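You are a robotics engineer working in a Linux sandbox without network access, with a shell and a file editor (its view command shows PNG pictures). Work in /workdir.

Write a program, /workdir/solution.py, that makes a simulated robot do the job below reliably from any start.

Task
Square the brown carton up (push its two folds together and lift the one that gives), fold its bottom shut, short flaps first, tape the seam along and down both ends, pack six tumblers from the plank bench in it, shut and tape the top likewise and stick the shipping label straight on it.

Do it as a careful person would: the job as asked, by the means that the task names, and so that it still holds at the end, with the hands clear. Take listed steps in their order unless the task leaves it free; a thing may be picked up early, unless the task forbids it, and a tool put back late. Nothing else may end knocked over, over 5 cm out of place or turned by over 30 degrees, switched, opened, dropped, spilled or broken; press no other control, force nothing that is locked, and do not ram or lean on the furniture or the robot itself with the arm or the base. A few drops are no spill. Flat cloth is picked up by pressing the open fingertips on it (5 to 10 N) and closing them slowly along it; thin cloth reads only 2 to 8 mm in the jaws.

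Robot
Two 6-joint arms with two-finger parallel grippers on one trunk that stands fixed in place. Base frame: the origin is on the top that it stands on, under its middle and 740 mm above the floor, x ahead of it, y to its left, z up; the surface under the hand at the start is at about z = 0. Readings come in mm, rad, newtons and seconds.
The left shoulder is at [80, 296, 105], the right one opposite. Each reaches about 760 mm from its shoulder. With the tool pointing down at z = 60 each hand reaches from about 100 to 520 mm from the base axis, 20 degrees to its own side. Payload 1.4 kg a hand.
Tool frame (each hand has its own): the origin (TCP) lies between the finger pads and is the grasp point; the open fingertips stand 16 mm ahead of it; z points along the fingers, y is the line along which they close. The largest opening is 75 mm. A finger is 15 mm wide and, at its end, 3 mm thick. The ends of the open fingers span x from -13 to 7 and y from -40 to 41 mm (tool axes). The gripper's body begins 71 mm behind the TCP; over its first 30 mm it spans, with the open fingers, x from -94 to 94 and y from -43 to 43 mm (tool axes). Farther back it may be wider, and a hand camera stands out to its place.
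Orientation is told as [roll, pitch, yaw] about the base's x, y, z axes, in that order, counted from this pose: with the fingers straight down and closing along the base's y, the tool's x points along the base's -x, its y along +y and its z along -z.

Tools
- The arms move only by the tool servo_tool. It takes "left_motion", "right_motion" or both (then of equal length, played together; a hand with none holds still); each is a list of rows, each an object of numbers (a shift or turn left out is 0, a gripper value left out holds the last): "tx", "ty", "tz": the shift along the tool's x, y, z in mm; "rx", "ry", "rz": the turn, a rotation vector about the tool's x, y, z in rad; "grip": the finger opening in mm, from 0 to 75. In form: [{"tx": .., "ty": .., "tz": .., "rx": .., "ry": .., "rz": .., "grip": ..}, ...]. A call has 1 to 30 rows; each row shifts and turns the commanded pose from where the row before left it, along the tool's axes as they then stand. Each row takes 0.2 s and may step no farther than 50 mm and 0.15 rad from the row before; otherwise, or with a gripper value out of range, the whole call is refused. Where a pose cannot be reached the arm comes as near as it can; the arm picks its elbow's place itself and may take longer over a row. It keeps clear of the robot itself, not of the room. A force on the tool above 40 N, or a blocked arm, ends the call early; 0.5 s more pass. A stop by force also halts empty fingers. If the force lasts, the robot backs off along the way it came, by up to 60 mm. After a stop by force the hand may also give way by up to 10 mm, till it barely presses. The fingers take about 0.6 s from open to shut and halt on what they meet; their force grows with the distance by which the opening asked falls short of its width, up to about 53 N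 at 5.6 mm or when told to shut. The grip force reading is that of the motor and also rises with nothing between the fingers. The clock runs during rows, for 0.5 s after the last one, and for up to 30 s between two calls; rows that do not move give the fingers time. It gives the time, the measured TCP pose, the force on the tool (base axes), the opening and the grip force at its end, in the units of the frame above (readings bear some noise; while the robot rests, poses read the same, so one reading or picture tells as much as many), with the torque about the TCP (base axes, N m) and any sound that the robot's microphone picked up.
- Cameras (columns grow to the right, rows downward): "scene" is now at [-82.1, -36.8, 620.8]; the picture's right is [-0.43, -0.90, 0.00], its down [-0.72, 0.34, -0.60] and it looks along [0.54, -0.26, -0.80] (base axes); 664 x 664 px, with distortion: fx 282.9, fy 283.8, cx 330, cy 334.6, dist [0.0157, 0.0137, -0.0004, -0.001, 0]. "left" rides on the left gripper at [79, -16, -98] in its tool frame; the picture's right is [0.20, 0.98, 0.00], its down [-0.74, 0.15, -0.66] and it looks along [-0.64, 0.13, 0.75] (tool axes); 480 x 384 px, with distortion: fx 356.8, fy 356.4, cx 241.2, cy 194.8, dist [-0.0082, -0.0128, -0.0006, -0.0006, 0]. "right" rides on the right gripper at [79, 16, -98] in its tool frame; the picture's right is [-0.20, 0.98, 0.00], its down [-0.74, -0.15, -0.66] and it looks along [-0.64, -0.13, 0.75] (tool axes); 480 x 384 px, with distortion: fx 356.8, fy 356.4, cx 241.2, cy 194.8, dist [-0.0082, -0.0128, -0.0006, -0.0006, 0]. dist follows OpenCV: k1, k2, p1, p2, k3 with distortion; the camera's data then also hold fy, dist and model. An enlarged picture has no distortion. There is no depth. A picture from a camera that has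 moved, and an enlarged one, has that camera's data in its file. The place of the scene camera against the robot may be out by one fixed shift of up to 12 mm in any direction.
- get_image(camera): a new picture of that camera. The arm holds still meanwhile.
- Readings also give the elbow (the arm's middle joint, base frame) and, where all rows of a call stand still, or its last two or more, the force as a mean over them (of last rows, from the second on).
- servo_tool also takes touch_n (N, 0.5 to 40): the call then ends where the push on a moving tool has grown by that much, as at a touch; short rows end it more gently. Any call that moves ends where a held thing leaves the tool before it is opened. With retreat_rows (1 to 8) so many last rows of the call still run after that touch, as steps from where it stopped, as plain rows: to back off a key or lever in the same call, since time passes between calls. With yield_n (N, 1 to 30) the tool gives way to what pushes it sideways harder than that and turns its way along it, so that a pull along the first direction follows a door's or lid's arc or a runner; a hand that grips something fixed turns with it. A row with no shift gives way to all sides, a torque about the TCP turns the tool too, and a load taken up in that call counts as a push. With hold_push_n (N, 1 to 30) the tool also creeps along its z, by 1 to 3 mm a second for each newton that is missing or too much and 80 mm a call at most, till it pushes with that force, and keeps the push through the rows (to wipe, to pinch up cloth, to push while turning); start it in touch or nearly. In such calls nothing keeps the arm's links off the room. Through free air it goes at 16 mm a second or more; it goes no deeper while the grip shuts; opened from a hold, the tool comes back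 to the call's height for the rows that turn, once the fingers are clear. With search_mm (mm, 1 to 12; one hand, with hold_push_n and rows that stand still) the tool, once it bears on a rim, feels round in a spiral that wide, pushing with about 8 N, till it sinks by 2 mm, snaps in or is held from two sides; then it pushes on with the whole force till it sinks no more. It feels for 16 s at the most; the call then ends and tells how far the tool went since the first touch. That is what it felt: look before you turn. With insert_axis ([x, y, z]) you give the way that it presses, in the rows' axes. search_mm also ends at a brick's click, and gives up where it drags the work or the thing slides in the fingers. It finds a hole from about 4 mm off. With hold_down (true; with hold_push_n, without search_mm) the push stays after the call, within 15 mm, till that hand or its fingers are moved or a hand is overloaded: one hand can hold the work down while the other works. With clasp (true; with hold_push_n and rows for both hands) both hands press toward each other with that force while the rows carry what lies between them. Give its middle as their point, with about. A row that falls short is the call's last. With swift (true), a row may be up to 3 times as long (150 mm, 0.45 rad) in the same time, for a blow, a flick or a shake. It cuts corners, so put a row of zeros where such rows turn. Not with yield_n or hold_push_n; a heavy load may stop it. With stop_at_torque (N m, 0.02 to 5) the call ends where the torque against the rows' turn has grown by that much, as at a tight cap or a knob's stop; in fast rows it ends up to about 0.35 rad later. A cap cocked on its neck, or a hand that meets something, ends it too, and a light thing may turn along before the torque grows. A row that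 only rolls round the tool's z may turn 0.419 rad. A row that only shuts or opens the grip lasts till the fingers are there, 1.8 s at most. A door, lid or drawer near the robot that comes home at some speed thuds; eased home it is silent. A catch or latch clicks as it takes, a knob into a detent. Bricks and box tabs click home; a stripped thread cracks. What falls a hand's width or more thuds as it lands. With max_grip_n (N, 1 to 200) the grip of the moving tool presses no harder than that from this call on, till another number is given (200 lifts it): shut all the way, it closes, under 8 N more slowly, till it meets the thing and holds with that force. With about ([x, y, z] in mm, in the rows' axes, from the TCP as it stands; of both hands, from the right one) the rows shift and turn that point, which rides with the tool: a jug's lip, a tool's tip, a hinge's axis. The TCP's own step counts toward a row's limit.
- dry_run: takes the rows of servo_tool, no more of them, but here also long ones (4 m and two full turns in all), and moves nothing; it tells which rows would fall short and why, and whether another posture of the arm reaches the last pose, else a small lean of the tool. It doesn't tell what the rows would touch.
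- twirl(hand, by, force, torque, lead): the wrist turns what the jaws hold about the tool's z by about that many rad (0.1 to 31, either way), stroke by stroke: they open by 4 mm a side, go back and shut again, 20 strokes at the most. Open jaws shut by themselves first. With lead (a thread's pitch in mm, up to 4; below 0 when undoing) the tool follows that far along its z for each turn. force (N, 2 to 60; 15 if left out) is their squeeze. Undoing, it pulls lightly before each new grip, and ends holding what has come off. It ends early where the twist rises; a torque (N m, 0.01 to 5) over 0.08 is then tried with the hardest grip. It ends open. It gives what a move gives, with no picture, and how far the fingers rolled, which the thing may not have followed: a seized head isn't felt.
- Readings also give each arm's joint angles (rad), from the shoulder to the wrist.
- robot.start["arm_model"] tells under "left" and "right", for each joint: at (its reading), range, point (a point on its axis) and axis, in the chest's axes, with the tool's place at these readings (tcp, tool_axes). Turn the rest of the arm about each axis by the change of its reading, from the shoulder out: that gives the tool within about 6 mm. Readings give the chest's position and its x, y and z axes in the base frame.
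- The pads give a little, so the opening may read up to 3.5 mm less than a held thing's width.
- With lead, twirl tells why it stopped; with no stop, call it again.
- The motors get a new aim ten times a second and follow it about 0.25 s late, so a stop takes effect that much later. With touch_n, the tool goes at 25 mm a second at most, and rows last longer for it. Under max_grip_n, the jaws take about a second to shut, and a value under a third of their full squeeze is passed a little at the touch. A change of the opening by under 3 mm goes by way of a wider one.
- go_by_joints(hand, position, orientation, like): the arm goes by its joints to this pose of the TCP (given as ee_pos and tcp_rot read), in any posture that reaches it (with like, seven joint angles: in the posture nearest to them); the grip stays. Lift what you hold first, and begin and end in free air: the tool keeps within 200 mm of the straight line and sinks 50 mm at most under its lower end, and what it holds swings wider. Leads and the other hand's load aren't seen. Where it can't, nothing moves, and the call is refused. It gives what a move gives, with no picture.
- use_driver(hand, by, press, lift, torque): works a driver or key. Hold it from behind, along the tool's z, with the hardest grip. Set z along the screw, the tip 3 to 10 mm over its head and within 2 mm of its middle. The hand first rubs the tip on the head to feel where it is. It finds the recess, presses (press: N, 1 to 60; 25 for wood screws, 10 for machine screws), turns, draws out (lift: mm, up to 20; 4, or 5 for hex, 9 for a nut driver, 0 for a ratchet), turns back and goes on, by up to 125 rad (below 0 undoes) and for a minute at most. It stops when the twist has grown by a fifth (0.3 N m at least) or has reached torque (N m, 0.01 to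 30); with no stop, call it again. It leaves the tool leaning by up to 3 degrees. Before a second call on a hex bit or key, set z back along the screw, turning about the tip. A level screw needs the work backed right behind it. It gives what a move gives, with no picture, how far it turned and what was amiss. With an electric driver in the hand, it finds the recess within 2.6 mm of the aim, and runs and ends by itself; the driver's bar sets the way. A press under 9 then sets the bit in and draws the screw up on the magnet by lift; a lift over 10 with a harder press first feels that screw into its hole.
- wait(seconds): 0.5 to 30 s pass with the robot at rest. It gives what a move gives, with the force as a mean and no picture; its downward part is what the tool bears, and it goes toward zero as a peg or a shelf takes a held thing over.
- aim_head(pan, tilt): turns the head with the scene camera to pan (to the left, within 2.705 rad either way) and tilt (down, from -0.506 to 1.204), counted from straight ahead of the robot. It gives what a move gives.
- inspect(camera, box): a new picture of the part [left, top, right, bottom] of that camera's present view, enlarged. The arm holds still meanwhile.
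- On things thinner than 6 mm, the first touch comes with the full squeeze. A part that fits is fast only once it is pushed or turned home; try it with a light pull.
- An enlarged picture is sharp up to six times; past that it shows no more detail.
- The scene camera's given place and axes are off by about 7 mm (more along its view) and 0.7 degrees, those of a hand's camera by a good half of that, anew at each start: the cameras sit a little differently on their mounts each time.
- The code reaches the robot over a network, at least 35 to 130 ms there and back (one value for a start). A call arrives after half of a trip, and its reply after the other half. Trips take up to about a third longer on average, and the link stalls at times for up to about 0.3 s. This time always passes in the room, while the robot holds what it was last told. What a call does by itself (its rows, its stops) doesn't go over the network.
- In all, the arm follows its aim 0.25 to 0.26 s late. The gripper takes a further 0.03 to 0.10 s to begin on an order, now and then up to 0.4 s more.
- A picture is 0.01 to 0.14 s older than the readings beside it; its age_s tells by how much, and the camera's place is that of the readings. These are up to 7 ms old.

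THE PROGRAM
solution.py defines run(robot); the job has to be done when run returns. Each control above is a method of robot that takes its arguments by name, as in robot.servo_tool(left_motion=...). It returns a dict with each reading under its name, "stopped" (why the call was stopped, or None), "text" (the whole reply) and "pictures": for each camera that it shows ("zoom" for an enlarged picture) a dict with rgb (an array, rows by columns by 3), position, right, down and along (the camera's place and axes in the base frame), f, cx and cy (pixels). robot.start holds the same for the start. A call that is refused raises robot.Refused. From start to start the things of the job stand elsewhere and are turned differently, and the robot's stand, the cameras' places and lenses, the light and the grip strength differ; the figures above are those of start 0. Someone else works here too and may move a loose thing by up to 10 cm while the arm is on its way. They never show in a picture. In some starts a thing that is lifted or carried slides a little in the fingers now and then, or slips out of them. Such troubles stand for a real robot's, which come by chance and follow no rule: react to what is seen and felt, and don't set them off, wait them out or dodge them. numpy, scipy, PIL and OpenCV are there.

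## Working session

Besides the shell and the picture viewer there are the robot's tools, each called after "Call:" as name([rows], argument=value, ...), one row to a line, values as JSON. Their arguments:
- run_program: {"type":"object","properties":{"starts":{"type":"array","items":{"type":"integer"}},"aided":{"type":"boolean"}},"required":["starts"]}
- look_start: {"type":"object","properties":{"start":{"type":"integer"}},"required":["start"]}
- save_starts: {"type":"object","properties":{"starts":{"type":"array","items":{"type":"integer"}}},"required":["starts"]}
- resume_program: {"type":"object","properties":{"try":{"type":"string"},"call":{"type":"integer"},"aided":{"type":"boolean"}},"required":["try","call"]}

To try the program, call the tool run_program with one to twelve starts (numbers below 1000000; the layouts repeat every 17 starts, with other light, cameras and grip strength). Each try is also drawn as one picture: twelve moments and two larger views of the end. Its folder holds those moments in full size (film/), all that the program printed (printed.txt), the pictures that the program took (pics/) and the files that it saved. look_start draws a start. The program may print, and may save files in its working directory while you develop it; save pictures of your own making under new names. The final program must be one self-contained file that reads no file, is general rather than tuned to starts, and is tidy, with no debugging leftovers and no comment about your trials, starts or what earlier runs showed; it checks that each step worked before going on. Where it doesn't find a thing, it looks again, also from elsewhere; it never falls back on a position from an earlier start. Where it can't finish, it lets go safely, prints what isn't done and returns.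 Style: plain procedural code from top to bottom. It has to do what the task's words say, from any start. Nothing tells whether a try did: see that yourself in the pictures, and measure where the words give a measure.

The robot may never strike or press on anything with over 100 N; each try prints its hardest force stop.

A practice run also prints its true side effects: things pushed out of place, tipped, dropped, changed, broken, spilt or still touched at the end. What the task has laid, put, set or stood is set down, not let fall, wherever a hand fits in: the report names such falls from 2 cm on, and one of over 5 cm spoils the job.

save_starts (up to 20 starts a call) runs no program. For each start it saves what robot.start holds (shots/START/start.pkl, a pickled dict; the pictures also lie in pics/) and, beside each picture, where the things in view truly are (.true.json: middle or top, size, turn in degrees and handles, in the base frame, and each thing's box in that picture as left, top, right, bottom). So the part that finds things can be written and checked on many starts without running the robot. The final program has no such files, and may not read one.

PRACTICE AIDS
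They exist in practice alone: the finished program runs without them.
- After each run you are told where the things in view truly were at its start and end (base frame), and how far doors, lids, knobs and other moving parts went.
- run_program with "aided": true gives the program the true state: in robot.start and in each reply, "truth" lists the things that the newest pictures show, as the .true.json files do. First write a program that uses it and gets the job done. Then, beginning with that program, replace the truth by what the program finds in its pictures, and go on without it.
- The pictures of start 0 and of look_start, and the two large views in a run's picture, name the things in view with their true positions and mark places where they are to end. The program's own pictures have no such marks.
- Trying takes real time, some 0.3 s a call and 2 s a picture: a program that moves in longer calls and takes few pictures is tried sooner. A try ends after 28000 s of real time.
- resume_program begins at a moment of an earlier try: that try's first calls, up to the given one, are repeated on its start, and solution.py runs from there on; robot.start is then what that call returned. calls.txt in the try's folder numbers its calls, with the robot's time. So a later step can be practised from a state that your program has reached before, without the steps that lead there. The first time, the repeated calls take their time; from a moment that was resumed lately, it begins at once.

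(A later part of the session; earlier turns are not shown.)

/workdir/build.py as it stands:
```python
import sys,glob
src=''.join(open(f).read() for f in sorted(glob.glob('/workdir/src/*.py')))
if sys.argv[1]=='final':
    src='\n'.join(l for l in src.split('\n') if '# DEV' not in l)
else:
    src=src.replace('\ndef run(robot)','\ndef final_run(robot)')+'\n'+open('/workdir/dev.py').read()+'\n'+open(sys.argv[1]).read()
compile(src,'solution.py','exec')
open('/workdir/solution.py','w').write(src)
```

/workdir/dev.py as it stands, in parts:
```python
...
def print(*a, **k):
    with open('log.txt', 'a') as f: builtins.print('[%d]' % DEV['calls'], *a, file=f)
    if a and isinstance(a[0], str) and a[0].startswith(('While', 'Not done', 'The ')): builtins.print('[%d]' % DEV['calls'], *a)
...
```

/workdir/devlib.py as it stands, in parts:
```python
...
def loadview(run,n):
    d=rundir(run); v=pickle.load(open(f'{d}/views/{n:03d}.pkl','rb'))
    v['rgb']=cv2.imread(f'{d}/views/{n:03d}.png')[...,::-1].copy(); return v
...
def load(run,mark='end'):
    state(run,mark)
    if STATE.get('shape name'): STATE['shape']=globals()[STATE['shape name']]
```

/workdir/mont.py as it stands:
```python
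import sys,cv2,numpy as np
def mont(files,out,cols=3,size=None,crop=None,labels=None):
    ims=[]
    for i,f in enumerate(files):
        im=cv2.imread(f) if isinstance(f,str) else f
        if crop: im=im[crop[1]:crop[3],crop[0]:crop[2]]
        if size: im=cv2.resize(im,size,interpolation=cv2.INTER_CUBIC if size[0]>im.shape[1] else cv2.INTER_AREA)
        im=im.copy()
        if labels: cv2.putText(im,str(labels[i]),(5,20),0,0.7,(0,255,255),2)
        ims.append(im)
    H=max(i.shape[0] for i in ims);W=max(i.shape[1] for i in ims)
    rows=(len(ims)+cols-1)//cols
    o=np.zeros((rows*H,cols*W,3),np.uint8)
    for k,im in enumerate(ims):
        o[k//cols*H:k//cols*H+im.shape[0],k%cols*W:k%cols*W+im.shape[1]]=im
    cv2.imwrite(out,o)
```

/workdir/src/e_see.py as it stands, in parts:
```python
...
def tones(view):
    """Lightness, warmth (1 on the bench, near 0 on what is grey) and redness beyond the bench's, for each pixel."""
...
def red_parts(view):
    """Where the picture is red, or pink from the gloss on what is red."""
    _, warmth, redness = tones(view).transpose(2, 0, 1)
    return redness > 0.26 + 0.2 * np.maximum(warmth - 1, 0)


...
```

```bash
cd /workdir && grep -n "^def \|^[A-Z_, ]* = " src/e_see.py | head -60; sed -n '/^ROLL/,/^def tape_shares/p' src/e_see.py; cat src/f_look.py
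```

```text
5:GLASS_RADIUS, GLASS_HEIGHT, CLEAR_RIM = 24.5, 58.0, 0.55
6:LABEL_HEIGHT, FLAT_TOP = 75.0, 11.0
9:def tones(view):
18:def bench_hue(views):
26:def seen_from_above(view, area, cell, z):
33:def patch(x0, x1, y0, y1, cell=2.0):
37:def disc(inner, outer, centre=(0, 0, 0)):
43:def mean_under(image, points, cell, yaw=0.0):
52:def peaks(score, count, apart_cells):
61:def match_shape(grid, parts, step, count):
69:def corners(frame, *spans):
73:def tumblers_in(view, area, rim=GLASS_HEIGHT, hidden=3):
91:def tumbler_outline(count):
96:def tumbler_shapes(view, middle, span, turns, count=1):
115:def fallen_in(view, spot, span):
130:def pieces_of(lines, length=20.0):
139:def loop(points):
143:def rectangle(x0, x1, y0, y1, z):
147:def card_colour(view):
156:def edge_profiles(view, pieces, reach, blur, on_card):
174:def edge_matches(view, pieces_at, frame, span, turn, blur, on_card, count=1):
199:def fit_edges(view, pieces_at, frame, reach=25, turn=0.16, on_card=True):
205:            T = edge_matches(view, pieces_at, T, span, 0, blur, on_card)[0]
210:def edge_support(view, pieces, on_card=True):
218:WHOLE_BENCH = (-120, 900, -1000, 600)
219:FLAT_EDGES = pieces_of([((x, s * 48, FLAT_TOP), (x, s * 112, FLAT_TOP)) for s in (1, -1) for x in (-169, -33, -27.5, 167)]
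223:ROLLER, ROLL, ROLL_RADIUS, HANDLE_HEIGHT = vec(231, -34, 0), vec(125, 26.5, 0), 54.0, 29.0
224:LEAFLET_UP = vec(0.5, 0, 0.866)
227:def flat_carton_guesses(view):
239:def label_guesses(view):
248:def red_parts(view):
254:def gun_guesses(view):
262:def label_rim(view, frame):
277:def label_shows(view, label):
284:def fit_label(view, frame):
298:def ring_of(radius, centre, count=24):
302:def fit_outline(view, mask, outline, spread):
321:def gun_outline(view, gun):
331:def fit_gun(view, gun):
340:def find_leaflet(view):
359:def find_wall(view):
372:def free_wood(view):
379:def tape_shares(view, points):
ROLLER, ROLL, ROLL_RADIUS, HANDLE_HEIGHT = vec(231, -34, 0), vec(125, 26.5, 0), 54.0, 29.0
LEAFLET_UP = vec(0.5, 0, 0.866)


def flat_carton_guesses(view):
    """The flat carton shows as a smooth brown sheet with two dark slots. Its x runs from the short panel to the long."""
    grid, light, warmth, _, inside = seen_from_above(view, WHOLE_BENCH, 3.0, FLAT_TOP)
    brown = inside & (np.abs(warmth - 1) < 0.3)
    slots = np.minimum(cv2.morphologyEx(light, cv2.MORPH_BLACKHAT, np.ones((5, 5), np.uint8)), 0.35) / 0.35
    rough = np.abs(cv2.GaussianBlur(light, (0, 0), 1.2) - cv2.GaussianBlur(light, (0, 0), 4))
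    smooth = np.where(brown, 1 - np.minimum(rough / 0.03, 1), 0)
    return match_shape(grid * [1, 1, 0], [
        (cv2.dilate(slots * inside, np.ones((2, 2))), np.vstack([patch(-31, -29, 50, 110), patch(-31, -29, -110, -50)])),
        (2 * smooth, np.vstack([patch(-160, -45, -105, 105, 4), patch(-15, 160, -105, 105, 4)]))], 4, 3)


def label_guesses(view):
    """The label shows white on the dark feeder. Its x runs into the feeder."""
    grid, light, warmth, _, inside = seen_from_above(view, WHOLE_BENCH, 4.0, LABEL_HEIGHT)
    level = np.median(light[inside & (np.abs(warmth - 1) < 0.15)])
    white, dark = (inside & (warmth < 0.6) & (s * (light - level) > 0.15) for s in (1, -1))
    around = np.vstack([patch(58, 86, -54, 54), patch(-20, 58, 44, 56), patch(-20, 58, -56, -44)])
    return match_shape(grid, [(white, patch(-46, 46, -34, 34)), (dark, around)], 8, 2)


def red_parts(view):
    """Where the picture is red, or pink from the gloss on what is red."""
    _, warmth, redness = tones(view).transpose(2, 0, 1)
    return redness > 0.26 + 0.2 * np.maximum(warmth - 1, 0)


def gun_guesses(view):
    """The gun shows by its red handle and hub."""
    grid, _, _, redness, inside = seen_from_above(view, WHOLE_BENCH, 4.0, HANDLE_HEIGHT)
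    red = inside & (redness > 0.55)
    hub = sample(view, grid + 25 * Z, tones(view))[0][..., 2] > 0.55
    return match_shape(grid, [(red, patch(-60, 50, -12, 12)), (hub & inside, disc(0, 36, ROLL))], 6, 2)


def label_rim(view, frame):
    """The outline, a point for each half millimetre, of the white patch that lies in the frame's plane near its origin."""
    grid = level_grid(-85, 85, -75, 75, 0.5)
    values, inside = sample(view, apply(frame, grid), tones(view))
    light, grey = values[..., 0], inside & (values[..., 1] < 0.65)
    middle = grey & (np.abs(grid[..., :2]) < 30).all(-1)
    if middle.sum() < 4000:
        return np.zeros((0, 3))
    white = (grey & (light > np.quantile(light[middle], 0.8) - 0.35)).astype(np.uint8)
    white = cv2.morphologyEx(cv2.morphologyEx(white, cv2.MORPH_CLOSE, np.ones((23, 23))), cv2.MORPH_OPEN, np.ones((25, 25)))
    shapes = cv2.findContours(white, cv2.RETR_EXTERNAL, cv2.CHAIN_APPROX_NONE)[0]
    columns, rows = max(shapes, key=cv2.contourArea, default=np.zeros((0, 1, 2), int))[:, 0].T
    return grid[rows, columns]


def label_shows(view, label):
    """Whether a good piece of an end and of a side of the label show where they should, the rest being hidden or not."""
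    over = np.abs(label_rim(view, label)[:, :2]) - (50, 38)
    near = over[np.abs(over.max(1)) < 4]
    return np.bincount(near.argmax(1), minlength=2).min() > 50 and np.mean(over.max(1) > 7) < 0.15


def fit_label(view, frame):
    """The white rectangle that lies in the frame's plane, near its origin: its pose and its size."""
    rim = label_rim(view, frame)
    if not len(rim):
        return frame, np.zeros(2)

    def misfit(x):
        return (np.abs((rim - (*x[:2], 0)) @ rz(x[2] / 50))[:, :2] - x[3:]).max(1)

    x = min((least_squares(misfit, np.r_[rim.mean(0)[:2], turn, 50, 38], loss='cauchy', f_scale=0.7) for turn in (-15, 0, 15)),
            key=lambda result: result.cost).x
    return frame @ pose((*x[:2], 0), rz(x[2] / 50)), 2 * x[3:]


def ring_of(radius, centre, count=24):
    return np.array([centre + radius * rz(a)[:, 0] for a in np.arange(count) * 2 * np.pi / count])


def fit_outline(view, mask, outline, spread):
    """Finds the numbers for which outline(numbers), points in space, runs along the mask's border; spread is their
    usual size. Gives them and the share of the points that fit."""
    mask = mask.astype(np.uint8)
    depth = cv2.distanceTransform(mask, cv2.DIST_L2, 5).astype(float) - cv2.distanceTransform(1 - mask, cv2.DIST_L2, 5)

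    def misfit(x):
        points = outline(x * spread)
        uv = project(view, points)
        values = map_coordinates(depth, uv.T[::-1], order=1, mode='nearest')
        values = values * np.linalg.norm(points - view['T'][:3, 3], axis=1) / view['K'][0, 0]
        return np.r_[np.where(((uv > 0) & (uv < mask.shape[::-1])).all(1), values, 2.5), x]

    x = np.zeros(len(spread))
    for scale in (10, 3, 1):
        x = least_squares(misfit, x, loss='cauchy', f_scale=scale, max_nfev=30).x
    return x * spread, np.mean(np.abs(misfit(x)[:-len(x)]) < 2)


def gun_outline(view, gun):
    """The rim of the red hub and the handle's sides and end, as the camera sees them."""
    sight = apply(inverse(gun), view['T'][:3, 3])
    normal = unit(np.cross(X, sight))
    side = np.sign(normal) * [0, 5, 10] + 6 * normal
    return apply(gun, np.vstack([ring_of(38, ROLL + 25 * np.sign(sight[2]) * Z)]
                                + [u * X + s * side for u in range(-52, 45, 8) for s in (1, -1)]
                                + [(-64, w, 13 * np.sign(sight[0] + 64)) for w in (-5, 0, 5)]))


def fit_gun(view, gun):
    """The pose of the gun where it lies, counted from the middle of its handle, and how well it fits."""
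    def moved(x):
        return gun @ pose(ROLL + (*x[:2], 0), rz(x[2])) @ pose(-ROLL)

    x, share = fit_outline(view, red_parts(view), lambda x: gun_outline(view, moved(x)), vec(30, 30, 0.3))
    return moved(x), share


def find_leaflet(view):
    """The leaflet shows as a leaning white board with three rows of three drawings. Gives a score and the pose of its
    lower edge, x to its back."""
    light = cv2.GaussianBlur(tones(view)[..., 0], (0, 0), 1.0)
    cells = np.array(list(itertools.product((50, 137, 225), (-139, -4, 132))))
    around = np.array([(0, 0), (15, 0), (-15, 0), (0, 15), (0, -15), (0, 58), (0, -58), (-30, 50), (30, -50)])
    points = (cells[:, None] + around).reshape(-1, 2) @ np.array([LEAFLET_UP, Y])
    best = (-1, pose((650, -150, 0), rz(0.25)))
    for span, step, yaws in ((500, 12, np.arange(-1.2, 1.2, 0.1)), (24, 3, np.arange(-0.16, 0.17, 0.02))):
        start = best[1]
        places = start[:3, 3] + level_grid(-span, span, -span, span, step).reshape(-1, 1, 3)
        for yaw in yaw_of(start) + yaws:
            values, inside = (a.reshape(-1, 9, 9) for a in sample(view, places + points @ rz(yaw).T, light))
            scores = (np.clip(values[..., 5:].min(2) - values[..., :5].mean(2), -0.3, 0.4) * inside.all(2)).mean(1)
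            best = max(best, (scores.max(), pose(places[scores.argmax(), 0], rz(yaw))), key=lambda option: option[0])
    face = pieces_of(loop([v * LEAFLET_UP + u * Y for v, u in ((2, 210), (2, -210), (306, -210), (306, 210))]), 40)
    return best[0], fit_edges(view, lambda T: apply(T, face), best[1], 12, 0, False)[0]


def find_wall(view):
    """The foot of the wall behind the bench: the line with wood before it and none beyond. Its x points into the wall."""
    wood = (np.abs(tones(view)[..., 1] - 1) < 0.2).astype(np.float32)
    best = (-1, None)
    for yaw in np.radians(np.arange(-20, 75, 1.5)):
        grid = level_grid(300, 1000, -250, 450, 5)
        values, inside = sample(view, grid @ rz(yaw).T, wood)
        share = (values * inside).sum(1) / (inside.sum(1) + 10)
        step = np.convolve(share, np.r_[np.ones(4), -np.ones(4)] / 4, 'valid')
        best = max(best, (step.max(), pose(rz(yaw) @ X * grid[step.argmax() + 4, 0, 0], rz(yaw))), key=lambda option: option[0])
    return best


def free_wood(view):
    """For each place on the bench, how far it is to the bench's edge or to anything that isn't wood or card."""
    grid, _, warmth, _, inside = seen_from_above(view, WHOLE_BENCH, 5.0, 0)
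    wood = cv2.medianBlur((inside & (np.abs(warmth - 1) < 0.3)).astype(np.uint8), 3)
    return grid, 5 * cv2.distanceTransform(wood, cv2.DIST_L2, 5)


def tape_shares(view, points):


# ---------------------------------------------------------------- keeping track of the things

def note_carton(frame, shape, skew=0):
    points = carton_panels(**shape)[0].reshape(-1, 3)
    STATE['carton'], STATE['shape'], STATE['skew'] = frame, shape, skew
    STATE['solids']['carton'] = solid(frame, *zip(points.min(0) * [1, 1, 0] - 1, points.max(0) + 1))


def note_label(label):
    STATE['label'] = label
    STATE['solids']['feeder'] = solid(label, (-26, 92), (-60, 60), (-75, 0))
    STATE['solids']['label'] = solid(label, (-50, -26), (-38, 38), (-75, 2))


def note_gun(gun):
    STATE['gun'] = gun
    STATE['solids']['gun'] = solid(gun, (40, 243), (-46, 81), (-29, 29))
    STATE['solids']['handle'] = solid(gun, (-64, 40), (-11, 11), (-29, 16))


def note_tumbler(name, spot):
    STATE['tumblers'][name] = vec(*spot[:2], 0)
    STATE['solids'][name] = solid(pose((*spot[:2], 0)), (-23, 23), (-23, 23), (0, GLASS_HEIGHT))


def note_fallen(name, frame):
    STATE['fallen'][name] = frame
    STATE['solids'][name] = solid(frame, (-23, 23), (-23, 23), (0, GLASS_HEIGHT))


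def forget_tumbler(name):
    for kind in ('tumblers', 'fallen', 'solids'):
        STATE[kind].pop(name, None)


def missed_by(spot):
    """The hand, once for each time that one has reached for a tumbler at that spot in vain."""
    return [hand for hand, there in STATE['misses'] if np.hypot(*(there - spot)[:2]) < 12]


def turn_head(by):
    if by != STATE.get('head turn', 0):
        STATE['robot'].aim_head(pan=HEAD[0] + by, tilt=HEAD[1])
        STATE['head turn'] = by
    STATE['overview'] = look('scene')
    return STATE['overview']


def search(what, find):
    """Tries find on an overview of the bench; if need be again with the right arm swung aside and the head turned."""
    park('left', 'right')
    for posture, head in ((PARKED, 0), (AWAY, 0), (AWAY, -0.3), (PARKED, 0.4)):
        if np.abs(true_joints('right', aim('right')) - posture).max() > 0.05:
            travel(right=true_pose('right', posture))
        found = find(turn_head(head))
        if found is not None:
            break
    if head:
        turn_head(0)
    park('right')
    if found is None:
        raise Trouble('%s not found' % what)
    return found


def fixtures_in(view):
    (wall_score, wall), (leaflet_score, leaflet) = find_wall(view), find_leaflet(view)
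    return (wall, leaflet) if wall_score > 0.3 and leaflet_score > 0.2 else None


def label_near(guess):
    view = look_at(corners(guess, (-90, 90), (-80, 80), (0,)))
    label, size = fit_label(view, guess)
    return label if np.abs(size - (100, 76)).max() < 5 else None


def label_in(view):
    labels = (label_near(guess) for score, guess in label_guesses(view) if score > 1.5)
    return next((label for label in labels if label is not None), None)


def gun_in(view):
    for _, guess in gun_guesses(view):
        gun, share = fit_gun(look_at(corners(guess, (-90, 200), (-50, 100), (-29, 29))), guess)
        print('gun', gun[:2, 3], np.degrees(yaw_of(gun)).round(1), round(share, 2), apply(gun, (90, 18, 0))[:2].round(), [(t.get('centre'), t.get('yaw')) for t in truth('gun')])  # DEV
        if share > 0.33:
            return gun
    return None


def flat_carton_in(view):
    for _, guess in flat_carton_guesses(view):
        close = look_at(corners(guess, (-190, 190), (-135, 135), (0,)))
        frame, support = max((fit_carton(close, FLAT, guess @ place(0, 0, turn)) for turn in (0, 180)), key=lambda fit: fit[1])
        if support > 0.7:
            return frame
    return None


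def bench_closeups(view, first):
    """Enlarged pictures of the bench, tile by tile from a first place on, each with its tile. Last, the left hand's
    camera looks at what the carton hides."""
    grid, free = free_wood(view)
    tiles = [(x, x + 240, y, y + 270) for x in (-60, 180, 420) for y in (-540, -270, 0, 270)]
    for x0, x1, y0, y1 in sorted(tiles, key=lambda t: np.hypot(t[0] + 120 - first[0], t[2] + 135 - first[1])):
        if free[(grid[..., 0] > x0) & (grid[..., 0] < x1) & (grid[..., 1] > y0) & (grid[..., 1] < y1)].any():
            yield look_at(corners(np.eye(4), (x0 - 25, x1 + 25), (y0 - 25, y1 + 25), (GLASS_HEIGHT,))), (x0 - 4, x1 + 4, y0 - 4, y1 + 4)
    for y in (230, 110) * (STATE['shape'] is not FLAT):
        travel(left=raised('left', pose((400, y, 100), leaning(-1.45, 0.1)), 65))
        close = look('left')
        park('left')
        yield close, (300, 500, y - 220, y - 20)


def tumblers_on_bench(view):
    """The poses of the tumblers that are not packed yet, looked for till all of them are beyond doubt. Fallen ones are
    looked for only where one is missed."""
    known = [spot for spot in STATE['tumblers'].values() if not missed_by(spot)]
    count, flat, found = 6 - len(STATE['packed']), STATE['shape'] is FLAT, []
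    taken = [STATE['solids'][name] for name in ('feeder', 'leaflet', *GUN_PARTS) + ('carton',) * (not flat)]
    for close, (x0, x1, y0, y1) in bench_closeups(view, np.mean([vec(280, -50, 0)] + 9 * known, 0)):
        fallen = fallen_in(close, vec(x0 + x1, y0 + y1) / 2, 140) if STATE.get('one is lost') else []
        standing = [(score, pose((*spot, 0))) for score, spot in tumblers_in(close, (x0, x1, y0, y1))]
        for score, frame in fallen + standing:
            rim = on_level(close, project(close, apply(frame, GLASS_HEIGHT * Z)), GLASS_HEIGHT)[0]
            middle = apply(frame, GLASS_HEIGHT / 2 * Z)
            foot, sight = vec(*middle[:2], 5), close['T'][:3, 3] - middle
            if (x0 < middle[0] < x1 and y0 < middle[1] < y1 and all(np.linalg.norm(rim - other) > 30 for _, other, _ in found)
                    and min(solid_distance(foot, box) for box in taken) > 6):
                lift = FLAT_TOP * (flat and solid_distance(foot, STATE['solids']['carton']) < 0)
                score += any(np.hypot(*(middle - spot)[:2]) < 10 for spot in known)
                found.append((score, rim, shifted(frame, lift * sight / sight[2])))
        if sum(score > CLEAR_RIM for score, _, _ in found) >= count:
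            break
    looked_for_fallen, STATE['one is lost'] = STATE.get('one is lost'), sum(score > 0.45 for score, _, _ in found) < count
    if len(found) < count or (STATE['one is lost'] and not looked_for_fallen):
        return None
    return [frame for _, _, frame in sorted(found, key=lambda find: -find[0])[:count]]


def see_tumblers():
    frames = search('tumblers', tumblers_on_bench)
    for name in [*STATE['tumblers'], *STATE['fallen']]:
        forget_tumbler(name)
    for k, frame in enumerate(frames):
        if frame[2, 2] > 0.5:
            note_tumbler('tumbler %d' % k, frame[:3, 3])
        else:
            note_fallen('tumbler %d' % k, frame)
    print('tumblers', [T[:2, 3].round().tolist() for T in frames], list(STATE['fallen']))  # DEV


def see_gun():
    note_gun(search('tape gun', gun_in))


def see_label():
    note_label(search('label', label_in))


def carton_view(frame, shape, margin):
    points = carton_panels(**shape)[0].reshape(-1, 3)
    return look_at(corners(frame, *zip(points.min(0) - [margin, margin, 0], points.max(0) + [margin, margin, 0])))


def see_carton(*expected):
    """Finds the carton in one of the expected (frame, shape) pairs, at first near them and then farther off, and gives
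    its shape. Without any, it is expected as last noted."""
    expected = expected or [(STATE['carton'], STATE['shape'])]
    for margin, shifts, needed in ((50, (0,), 0.7), (140, (-100, -50, 0, 50, 100), 0.62)):
        view = carton_view(*expected[0], margin)
        fits = [(*fit_carton(view, shape, shifted(frame, (dx, dy, 0)), 32, 0.24), shape)
                for frame, shape in expected for dx in shifts for dy in shifts]
        frame, support, shape = max(fits, key=lambda fit: fit[1])
        frame, support, skew = fit_skewed(view, shape, frame)
        if support <= needed and len(shifts) > 1 and 'upper' in shape and 'taped' not in shape:
            frame, support = fit_carton(view, flap_angles(view, shape | {'skew': skew}, frame, (2, 3, 0, 1)), frame, 8, 0)
        DEV_CARTON(frame, [round(f[1], 2) for f in fits[:4]] + [support, skew])  # DEV
        if support > needed:
            note_carton(frame, shape, skew)
            STATE['carton view'] = view
            return shape
        park(*(h for h in SIDE if h not in STATE['holding']))
    raise Trouble('the carton is not to be seen in the shape that it should have')


def see_flaps(*flaps):
    """The angles of these upper flaps in the last picture of the carton."""
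    shape = {'upper': (0, 0, 0, 0), 'skew': STATE['skew']} | STATE['shape']
    upper = flap_angles(STATE['carton view'], shape, STATE['carton'], flaps)['upper']
    print('flaps', upper)  # DEV
    return [upper[k] for k in flaps]


def confirm_carton():
    """With the hands beside it, makes sure that the carton still stands where it did."""
    frame, shape = STATE['carton'], STATE['shape'] | {'skew': STATE['skew']}
    view = carton_view(frame, shape, 20)
    seen, support = fit_carton(view, shape, frame, 14, 0)
    unmoved = edge_support(view, in_sight(view, frame, *carton_panels(**shape)))
    print('confirm', round(unmoved, 2), round(support, 2), round(apart(seen, frame)[0]))  # DEV
    if max(support, unmoved) < 0.45 or (apart(seen, frame)[0] > 9 and support > unmoved + 0.05):
        raise Trouble('the carton has been moved')


def survey():
    wall, leaflet = search('wall and leaflet', fixtures_in)
    STATE['solids']['wall'] = solid(wall, (0, 200), (-2000, 2000), (-100, 1500))
    STATE['solids']['leaflet'] = solid(leaflet @ pose(R=ry(np.pi / 6)), (0, 170), (-210, 210), (0, 306))
    STATE['wood'] = free_wood(STATE['overview'])
    see_label()
    note_carton(search('carton', flat_carton_in), FLAT)
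    see_gun()
    STATE['homes'] = {'label': STATE['label'], 'gun': STATE['gun']}
```

```bash
cd /workdir && cat devlib.py; awk -F'[][]' '$2>=530' runs/102_start148/log.txt | cut -c1-200 | head -60; grep -l "left the tool" runs/*/log.txt | while read f; do echo $f; grep -B0 -A2 "While taping.*left the tool" $f | cut -c1-200; done 2>/dev/null | grep -B1 -A2 taping | head -80
```

```text
import glob,pickle,sys
exec(''.join(open(f).read() for f in sorted(glob.glob('/workdir/src/*.py'))))
np.set_printoptions(precision=2,suppress=True,linewidth=220)
from mont import mont
def rundir(r): return sorted(glob.glob(f'/workdir/runs/{r}*'))[-1]
def loadview(run,n):
    d=rundir(run); v=pickle.load(open(f'{d}/views/{n:03d}.pkl','rb'))
    v['rgb']=cv2.imread(f'{d}/views/{n:03d}.png')[...,::-1].copy(); return v
def viewlist(run): return sorted(int(f.split('/')[-1][:-4]) for f in glob.glob(rundir(run)+'/views/*.pkl'))
def down(yaw=0, tilt=0, az=None):
    az = yaw if az is None else az
    return rz(az) @ ry(-tilt) @ rz(yaw - az) @ TOOL_DOWN
def logs(run):
    out=[]
    with open(rundir(run)+'/log.pkl','rb') as f:
        while True:
            try: out.append(pickle.load(f))
            except EOFError: return out
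rad=np.radians
def blank(): STATE.update(sag=np.zeros(6), load={h:(0,None) for h in SIDE}, offset={h:np.zeros(6) for h in SIDE}, shift={h:np.zeros(3) for h in SIDE},held={h:np.zeros((0,3)) for h in SIDE},solids={})
def dense(hand,g):
    P=hand_points(hand,g); ex=[]
    for s in (1,-1):
        prof=[(16,2,-4),(0,4.5,-19),(-15,7,-35),(-28,12,-48),(-42,18,-62),(-50,22,-77),(-58,27,-92),(-70,27,-92)]
        ex+=[(x,s*min(g/2+th,56),z) for z,th,x0 in prof for x in np.linspace(x0,7,6)]
        ex+=[(x,s*43,z) for z in (-75,-95) for x in np.linspace(-92,5,6)]
    return np.vstack([P,ex])
def forces(run,mark='end',lo=0,hi=9999,point=TIP):
    st,_=pickle.load(open(rundir(run)+'/mark_%s.pkl'%mark,'rb')); STATE.update(st)
    for n,cmd,r in logs(run):
        if not lo<=n<=hi: continue
        out=[]
        for h in SIDE:
            qc=ik(h,cmd[h])[0]; q=ik(h,read_pose(h,r))[0]; tau=(qc-q)*STIFFNESS
            J=jacobian(h,q,point)[:3]*1e-3; w=1/np.array([1,1,1,.15,.15,.15])
            F=np.linalg.lstsq(J.T*w[:,None],tau*w,rcond=None)[0]
            out.append('%s tip %s F %s'%(h[0],apply(to_true(h,read_pose(h,r)),point).round(),F.round(1)))
        print(n,' | '.join(out))
import json
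def layout(n):
    out={}
    for f in glob.glob(f'/workdir/shots/{n}/pics/*.true.json'):
        d=json.load(open(f)); d=d if isinstance(d,list) else d.get('things',d)
        for t in d:
            p=t.get('centre') or t.get('top') or t.get('middle')
            out[(t['name'],tuple(p))]=t
    return list(out.values())
def named(L,name): return [t for t in L if t['name']==name]
SURVEY=[0,1,2,3,4,6,7,9,10,12,14,16]
def sv(n,call): return loadview('059_start%d'%n if n!=1 else '059_start1/../059_start1',call)
def rundir(r):
    return r if r.startswith('/') else '/workdir/runs/'+r if os.path.isdir('/workdir/runs/'+r) else sorted(glob.glob(f'/workdir/runs/{r}*'))[-1]
import os
def state(run,mark='end'): STATE.update(pickle.load(open(rundir(run)+'/mark_%s.pkl'%mark,'rb'))[0])
def all_truth(run):
    out={}
    for c in viewlist(run):
        v=pickle.load(open(f'{rundir(run)}/views/{c:03d}.pkl','rb'))
        for t in v['truth'] or []: out[(t['name'],tuple(t.get('centre') or t.get('top') or t.get('middle')))]=t
    return list(out.values())
DEV_SCORES=[]
def survey(n):
    r='059_start%d'%n; state(r); V={c:loadview(r,c) for c in viewlist(r) if c>50 or c<9}
    for c,v in V.items():
        if c<9: v['T']=v['T']@STATE['scene_fix']
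    STATE['bench hue']={'scene':bench_hue([V[51]])}
    return V,all_truth(r)
def err(T,t,dyaw=0,local=(0,0,0)):
    C=pose((*t['centre'][:2],0),rz(rad(t['yaw']+dyaw)))@pose(local); E=inverse(C)@T
    return np.round([E[0,3],E[1,3],np.degrees(yaw_of(E))],1)
def draw(view,pieces,col=(255,0,0)):
    im=view.setdefault('drawn',view['rgb'].copy())
    for a,b in project(view,pieces): cv2.line(im,tuple(np.int32(a*8)),tuple(np.int32(b*8)),col,1,cv2.LINE_AA,3)
    return im[...,::-1]
def overlay(run,n):
    v=loadview(run,n)
    for h in SIDE:
        T=v['hands'][h]; g=v['gaps'][h]
        for s in (1,-1):
            P=apply(T,[(x,s*g/2,z) for x,z in ((7,-60),(7,16),(-4,16),(-62,-42))])
            draw(v,np.stack([P[:-1],P[1:]],1),(0,255,0))
    return v['drawn'][...,::-1]
def why(hand,T,opening=0,ignore=()):
    o=hand_points(hand,opening); clouds,thick=postures(hand,T,o)
    d={'reach':100*reach_margin(hand,T)+15,'body':body_room(hand,clouds),'bench':bench_room(clouds[0],o)}
    for n,b in STATE['solids'].items():
        if n not in ignore: d[n]=(solid_distance(clouds[0],b)-thick).min()
    return [(k,round(float(v))) for k,v in sorted(d.items(),key=lambda kv:kv[1])[:3]]
def load(run,mark='end'):
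    state(run,mark)
    if STATE.get('shape name'): STATE['shape']=globals()[STATE['shape name']]
[532]        C=([175,34,47.0],10,90) Fb=90 Ft=90 I=([188,-36,8.0],10,None) K=92 Kb=90 Kt=90 Lt=90 Rt=90
[535]        C=([176,34,47.0],10,90) Fb=90 Ft=52 I=([188,-37,8.0],10,None) K=92 Kt=53 L=88 Lt=88 Rt=88
[537]    carton [188. -37.] 10.7 [0.84 0.41 0.84 0.  ]
[537]        C=([176,34,47.0],10,90) I=([188,-37,8.0],10,None) Kt=53
[537] flap 2 53 0.97
[537] flap 3 53 0.97
[537] flaps [87, 87, 53, 53]
[537] MARK fold_top clock 940.3 real 1272 cpu 68
[537] flap 2 53 0.97
[537] flap 3 53 0.97
[537] flaps [87, 87, 53, 53]
[539] gun [ 314.56 -602.35] 10.6 0.87 [ 400. -568.] []
[539] gun goal [ 314.56 -602.35] 10.619676889566925
[541] confirm gun 1.0 [1.2 2.  0. ] 0.9
[546] palm 14.345669551339633
[548] confirm 0.86 0.86 1
[549]    palm at [-43.  -15.    5.5]
[550]    palm at [-43.  -13.   -1.5]
[551]    carton [188. -35.] 10.7 [0.86 0.  ]
[551]        C=([176,35,47.0],10,90) Fb=90 Ft=90 K=92 Kb=90 Kt=90 L=88 Lt=90 R=88 Rb=90 Rt=90
[551] palm 25
[552]    HEARD thud
[553]    STOP ['stopped in row 3 (right hand): the held thing left the tool; the commanded pose is now the measured one']
[553] While taping the top: a move ended early: stopped in row 3 (right hand): the held thing left the tool; the commanded pose is now the measured one
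[553]  ['tape_top', 'tape_shut', 'tape_seam', 'travel', 'play']
[553] MARK trouble3 clock 973.9 real 1317 cpu 70
[555]        C=([173,35,47.0],11,90) Fb=90 Ft=79 K=92 Kb=90 Kt=80 L=88 Lt=89 R=88 Rb=90 Rt=89
[562]    carton [186. -35.] 10.7 [0.83 0.83 0.  ]
[562]        C=([173,35,47.0],11,90) Kt=53
[564] flap 2 56 0.97
[564] flap 3 50 0.97
[564] flaps [87, 87, 56, 50]
[566] gun [ 644.83 -309.42] 126.5 0.21 [ 577. -248.] []
[567] gun [ 583.6  -207.21] -86.4 0.13 [ 607. -296.] []
[570] gun [ 644.87 -309.3 ] 126.6 0.19 [ 577. -248.] []
[571] gun [ 583.92 -205.65] -84.5 0.15 [ 610. -294.] []
[574] gun [ 644.22 -308.93] 126.4 0.23 [ 576. -247.] []
[575] gun [ 584.89 -213.59] -87.4 0.15 [ 607. -303.] []
[579] gun [ 644.16 -308.96] 126.9 0.17 [ 576. -248.] []
[580] gun [ 649.   -320.32] -28.9 0.15 [ 736. -348.] []
[582] While taping the top: tape gun not found
[582]  ['tape_top', 'tape_shut', 'take_gun', 'see_gun', 'search']
[582] MARK trouble4 clock 999.6 real 1369 cpu 75
[584]        C=([173,35,47.0],11,90) Kt=53
[584] MARK end clock 999.6 real 1372 cpu 75
runs/099_start43/log.txt
[250] While taping the bottom: a move ended early: stopped in row 8 (right hand): the held thing left the tool; the commanded pose is now the measured one
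[250]  ['tape_bottom', 'tape_shut', 'take_gun', 'move', 'play']
[250] MARK trouble1 clock 411.4 real 592 cpu 31
--
[269] While taping the bottom: a move ended early: stopped in row 8 (right hand): the held thing left the tool; the commanded pose is now the measured one
[269]  ['tape_bottom', 'tape_shut', 'take_gun', 'move', 'play']
[269] MARK trouble2 clock 437.8 real 628 cpu 33
--
runs/100_start133/log.txt
[253] While taping the bottom: a move ended early: stopped in row 5 (right hand): the held thing left the tool; the commanded pose is now the measured one
[253]  ['tape_bottom', 'tape_shut', 'tape_seam', 'hold_flaps_shut', 'travel', 'play']
[253] MARK trouble1 clock 448.2 real 588 cpu 30
--
runs/102_start148/log.txt
[553] While taping the top: a move ended early: stopped in row 3 (right hand): the held thing left the tool; the commanded pose is now the measured one
[553]  ['tape_top', 'tape_shut', 'tape_seam', 'travel', 'play']
[553] MARK trouble3 clock 973.9 real 1317 cpu 70
```

```bash
cd /workdir && ls runs/102_start148/views | tail -50 | tr '\n' ' '; ls runs/102_start148; sed -n 1,72p src/e_see.py; sed -n '/^def tape_shares/,$p' src/e_see.py
```

```text
538.pkl 538.png 539.pkl 539.png 541.pkl 541.png 548.pkl 548.png 551.pkl 551.png 554.pkl 554.png 555.pkl 555.png 562.pkl 562.png 563.pkl 563.png 564.pkl 564.png 565.pkl 565.png 566.pkl 566.png 567.pkl 567.png 569.pkl 569.png 570.pkl 570.png 571.pkl 571.png 573.pkl 573.png 574.pkl 574.png 575.pkl 575.png 578.pkl 578.png 579.pkl 579.png 580.pkl 580.png 582.pkl 582.png 583.pkl 583.png 584.pkl 584.png calls.txt
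film
film.png
log.pkl
log.txt
mark_calibrate.pkl
mark_end.pkl
mark_fold_bottom_long_flaps.pkl
mark_fold_bottom_short_flaps.pkl
mark_fold_top.pkl
mark_fold_top_short_flaps.pkl
mark_make_room.pkl
mark_pack.pkl
mark_square_up.pkl
mark_stand_bottom_up.pkl
mark_survey.pkl
mark_tape_bottom.pkl
mark_trouble1.pkl
mark_trouble2.pkl
mark_trouble3.pkl
mark_trouble4.pkl
mark_turn_upright.pkl
pics
printed.txt
solution.py
views


# ---------------------------------------------------------------- finding things

GLASS_RADIUS, GLASS_HEIGHT, CLEAR_RIM = 24.5, 58.0, 0.55
LABEL_HEIGHT, FLAT_TOP = 75.0, 11.0


def tones(view):
    """Lightness, warmth (1 on the bench, near 0 on what is grey) and redness beyond the bench's, for each pixel."""
    if 'tones' not in view:
        r, g, b = np.log(cv2.GaussianBlur(view['rgb'].astype(np.float32), (0, 0), 0.7) + 10).transpose(2, 0, 1)
        warmth, redness = STATE['bench hue'][view['name']]
        view['tones'] = np.dstack([(r + g + b) / 3, 1 + (r - b - warmth) / 0.58, r - g - redness]).astype(np.float32)
    return view['tones']


def bench_hue(views):
    """The bench's own tint in one camera."""
    grid = level_grid(60, 400, -250, 250, 8)
    r, g, b = np.log(np.vstack([values[inside] for values, inside in (sample(view, grid) for view in views)]) + 10.0).T
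    wood = r - b > np.quantile(r - b, 0.3)
    return float(np.median((r - b)[wood])), float(np.median((r - g)[wood]))


def seen_from_above(view, area, cell, z):
    """A grid on a level plane over the area (x0, x1, y0, y1), the picture's three tones on it, and what it shows of it."""
    grid = level_grid(*area, cell, z)
    values, inside = sample(view, grid, tones(view))
    return grid, *np.ascontiguousarray(values.transpose(2, 0, 1)), inside


def patch(x0, x1, y0, y1, cell=2.0):
    return level_grid(x0, x1, y0, y1, cell).reshape(-1, 3)


def disc(inner, outer, centre=(0, 0, 0)):
    points = patch(-outer, outer, -outer, outer, 1.0)
    radii = np.linalg.norm(points, axis=1)
    return points[(radii >= inner) & (radii <= outer)] + centre


def mean_under(image, points, cell, yaw=0.0):
    """For each place of a top view, the image's mean under these points when they are turned by yaw and laid there."""
    at = np.rint(-(points @ rz(yaw).T)[:, :2] / cell).astype(int)
    half = np.abs(at).max()
    kernel = np.zeros((2 * half + 1, 2 * half + 1), np.float32)
    np.add.at(kernel, (at[:, 0] + half, at[:, 1] + half), 1 / len(points))
    return cv2.filter2D(image.astype(np.float32), -1, kernel, borderType=cv2.BORDER_CONSTANT)


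def peaks(score, count, apart_cells):
    score, found = score.copy(), []
    for _ in range(count):
        row, column = np.unravel_index(score.argmax(), score.shape)
        found.append((row, column))
        cv2.circle(score, (int(column), int(row)), int(apart_cells), -9, -1)
    return found


def match_shape(grid, parts, step, count):
    """The likeliest poses of a flat shape, with their scores. Its parts are pairs of a top view and points on it."""
    cell, yaws = grid[0, 0, 0] - grid[1, 0, 0], np.radians(np.arange(-180, 180, step))
    scores = np.array([sum(mean_under(image, points, cell, yaw) for image, points in parts) for yaw in yaws])
    best, turn = scores.max(0), yaws[scores.argmax(0)]
    return [(best[at], pose(grid[at], rz(turn[at]))) for at in peaks(best, count, 40 / cell)]


def corners(frame, *spans):
    return apply(frame, list(itertools.product(*spans)))


def tape_shares(view, points):
    """1 where the picture shows the orange of the tape at these points, else 0."""
    values, inside = sample(view, points, tones(view))
    return (inside & (values[..., 1] > 1.35)).astype(float)
```

```bash
cd /workdir && cat > t1.py <<'E'
from devlib import *
r='102_start148'; load(r)
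ims=[]
for n in (539,566):
    v=loadview(r,n); t=tones(v)
    m=np.dstack([(t[...,1]<0.5),t[...,1]>1.35,red_parts(v)]).astype(np.uint8)*255
    ims+=[v['rgb'][...,::-1],m]; print(v['rgb'].shape,[x for x in v['truth'] or [] if 'gun' in x['name']])
for n in (538,565):
    v=loadview(r,n); print([x for x in v['truth'] or [] if 'gun' in x['name']])
cv2.imwrite('v/a.png',np.vstack([np.hstack([cv2.resize(i,(600,600)) for i in ims[k:k+2]]) for k in (0,2)]))
E
python3 t1.py
```

```text
(664, 664, 3) []
(664, 664, 3) []
[]
[]
```

View /workdir/v/a.png

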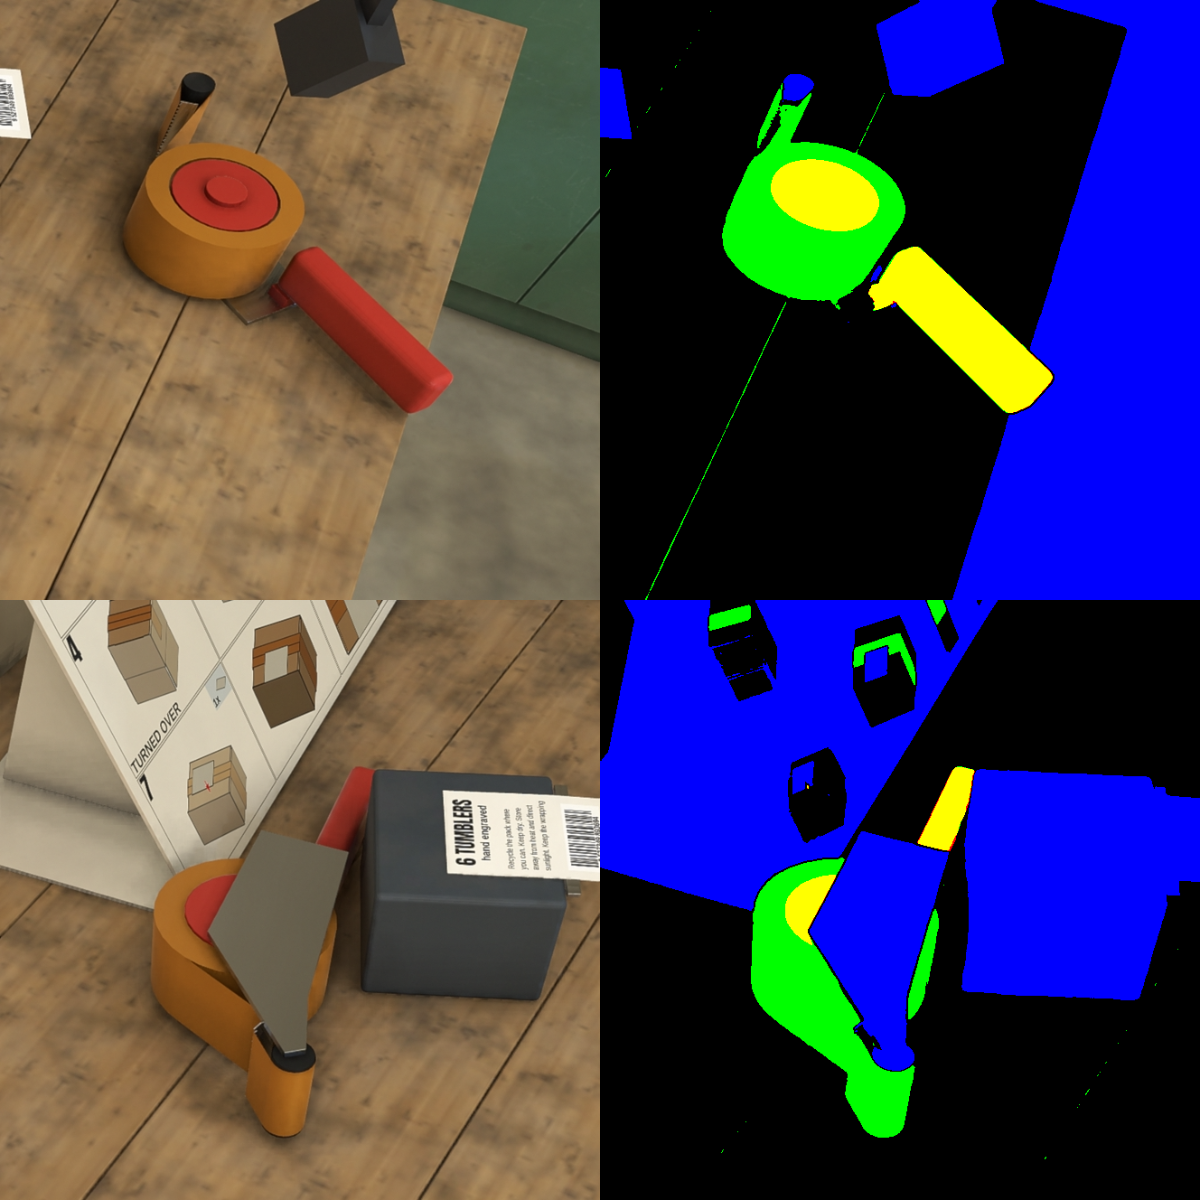

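```bash
cd /workdir && awk -F'[][]' '$2>=250 && $2<=300' runs/100_start133/log.txt | grep -i "gun\|While" | cut -c1-160 | head; cat e_full.py; python3 build.py e_full.py
```

```text
[253] While taping the bottom: a move ended early: stopped in row 5 (right hand): the held thing left the tool; the commanded pose is now the measured one
[266] gun [ 434.61 -614.55] 52.9 0.91 [ 475. -532.] []
[266] gun goal [ 434.61 -614.55] 52.87866585852228
[268] confirm gun 1.0 [ 4.8 -0.1  0. ] 0.7
[281] gun along, sideways -5.0 -8.2 0.49
def experiment(robot):
    DEV['halt']=3; job()
```

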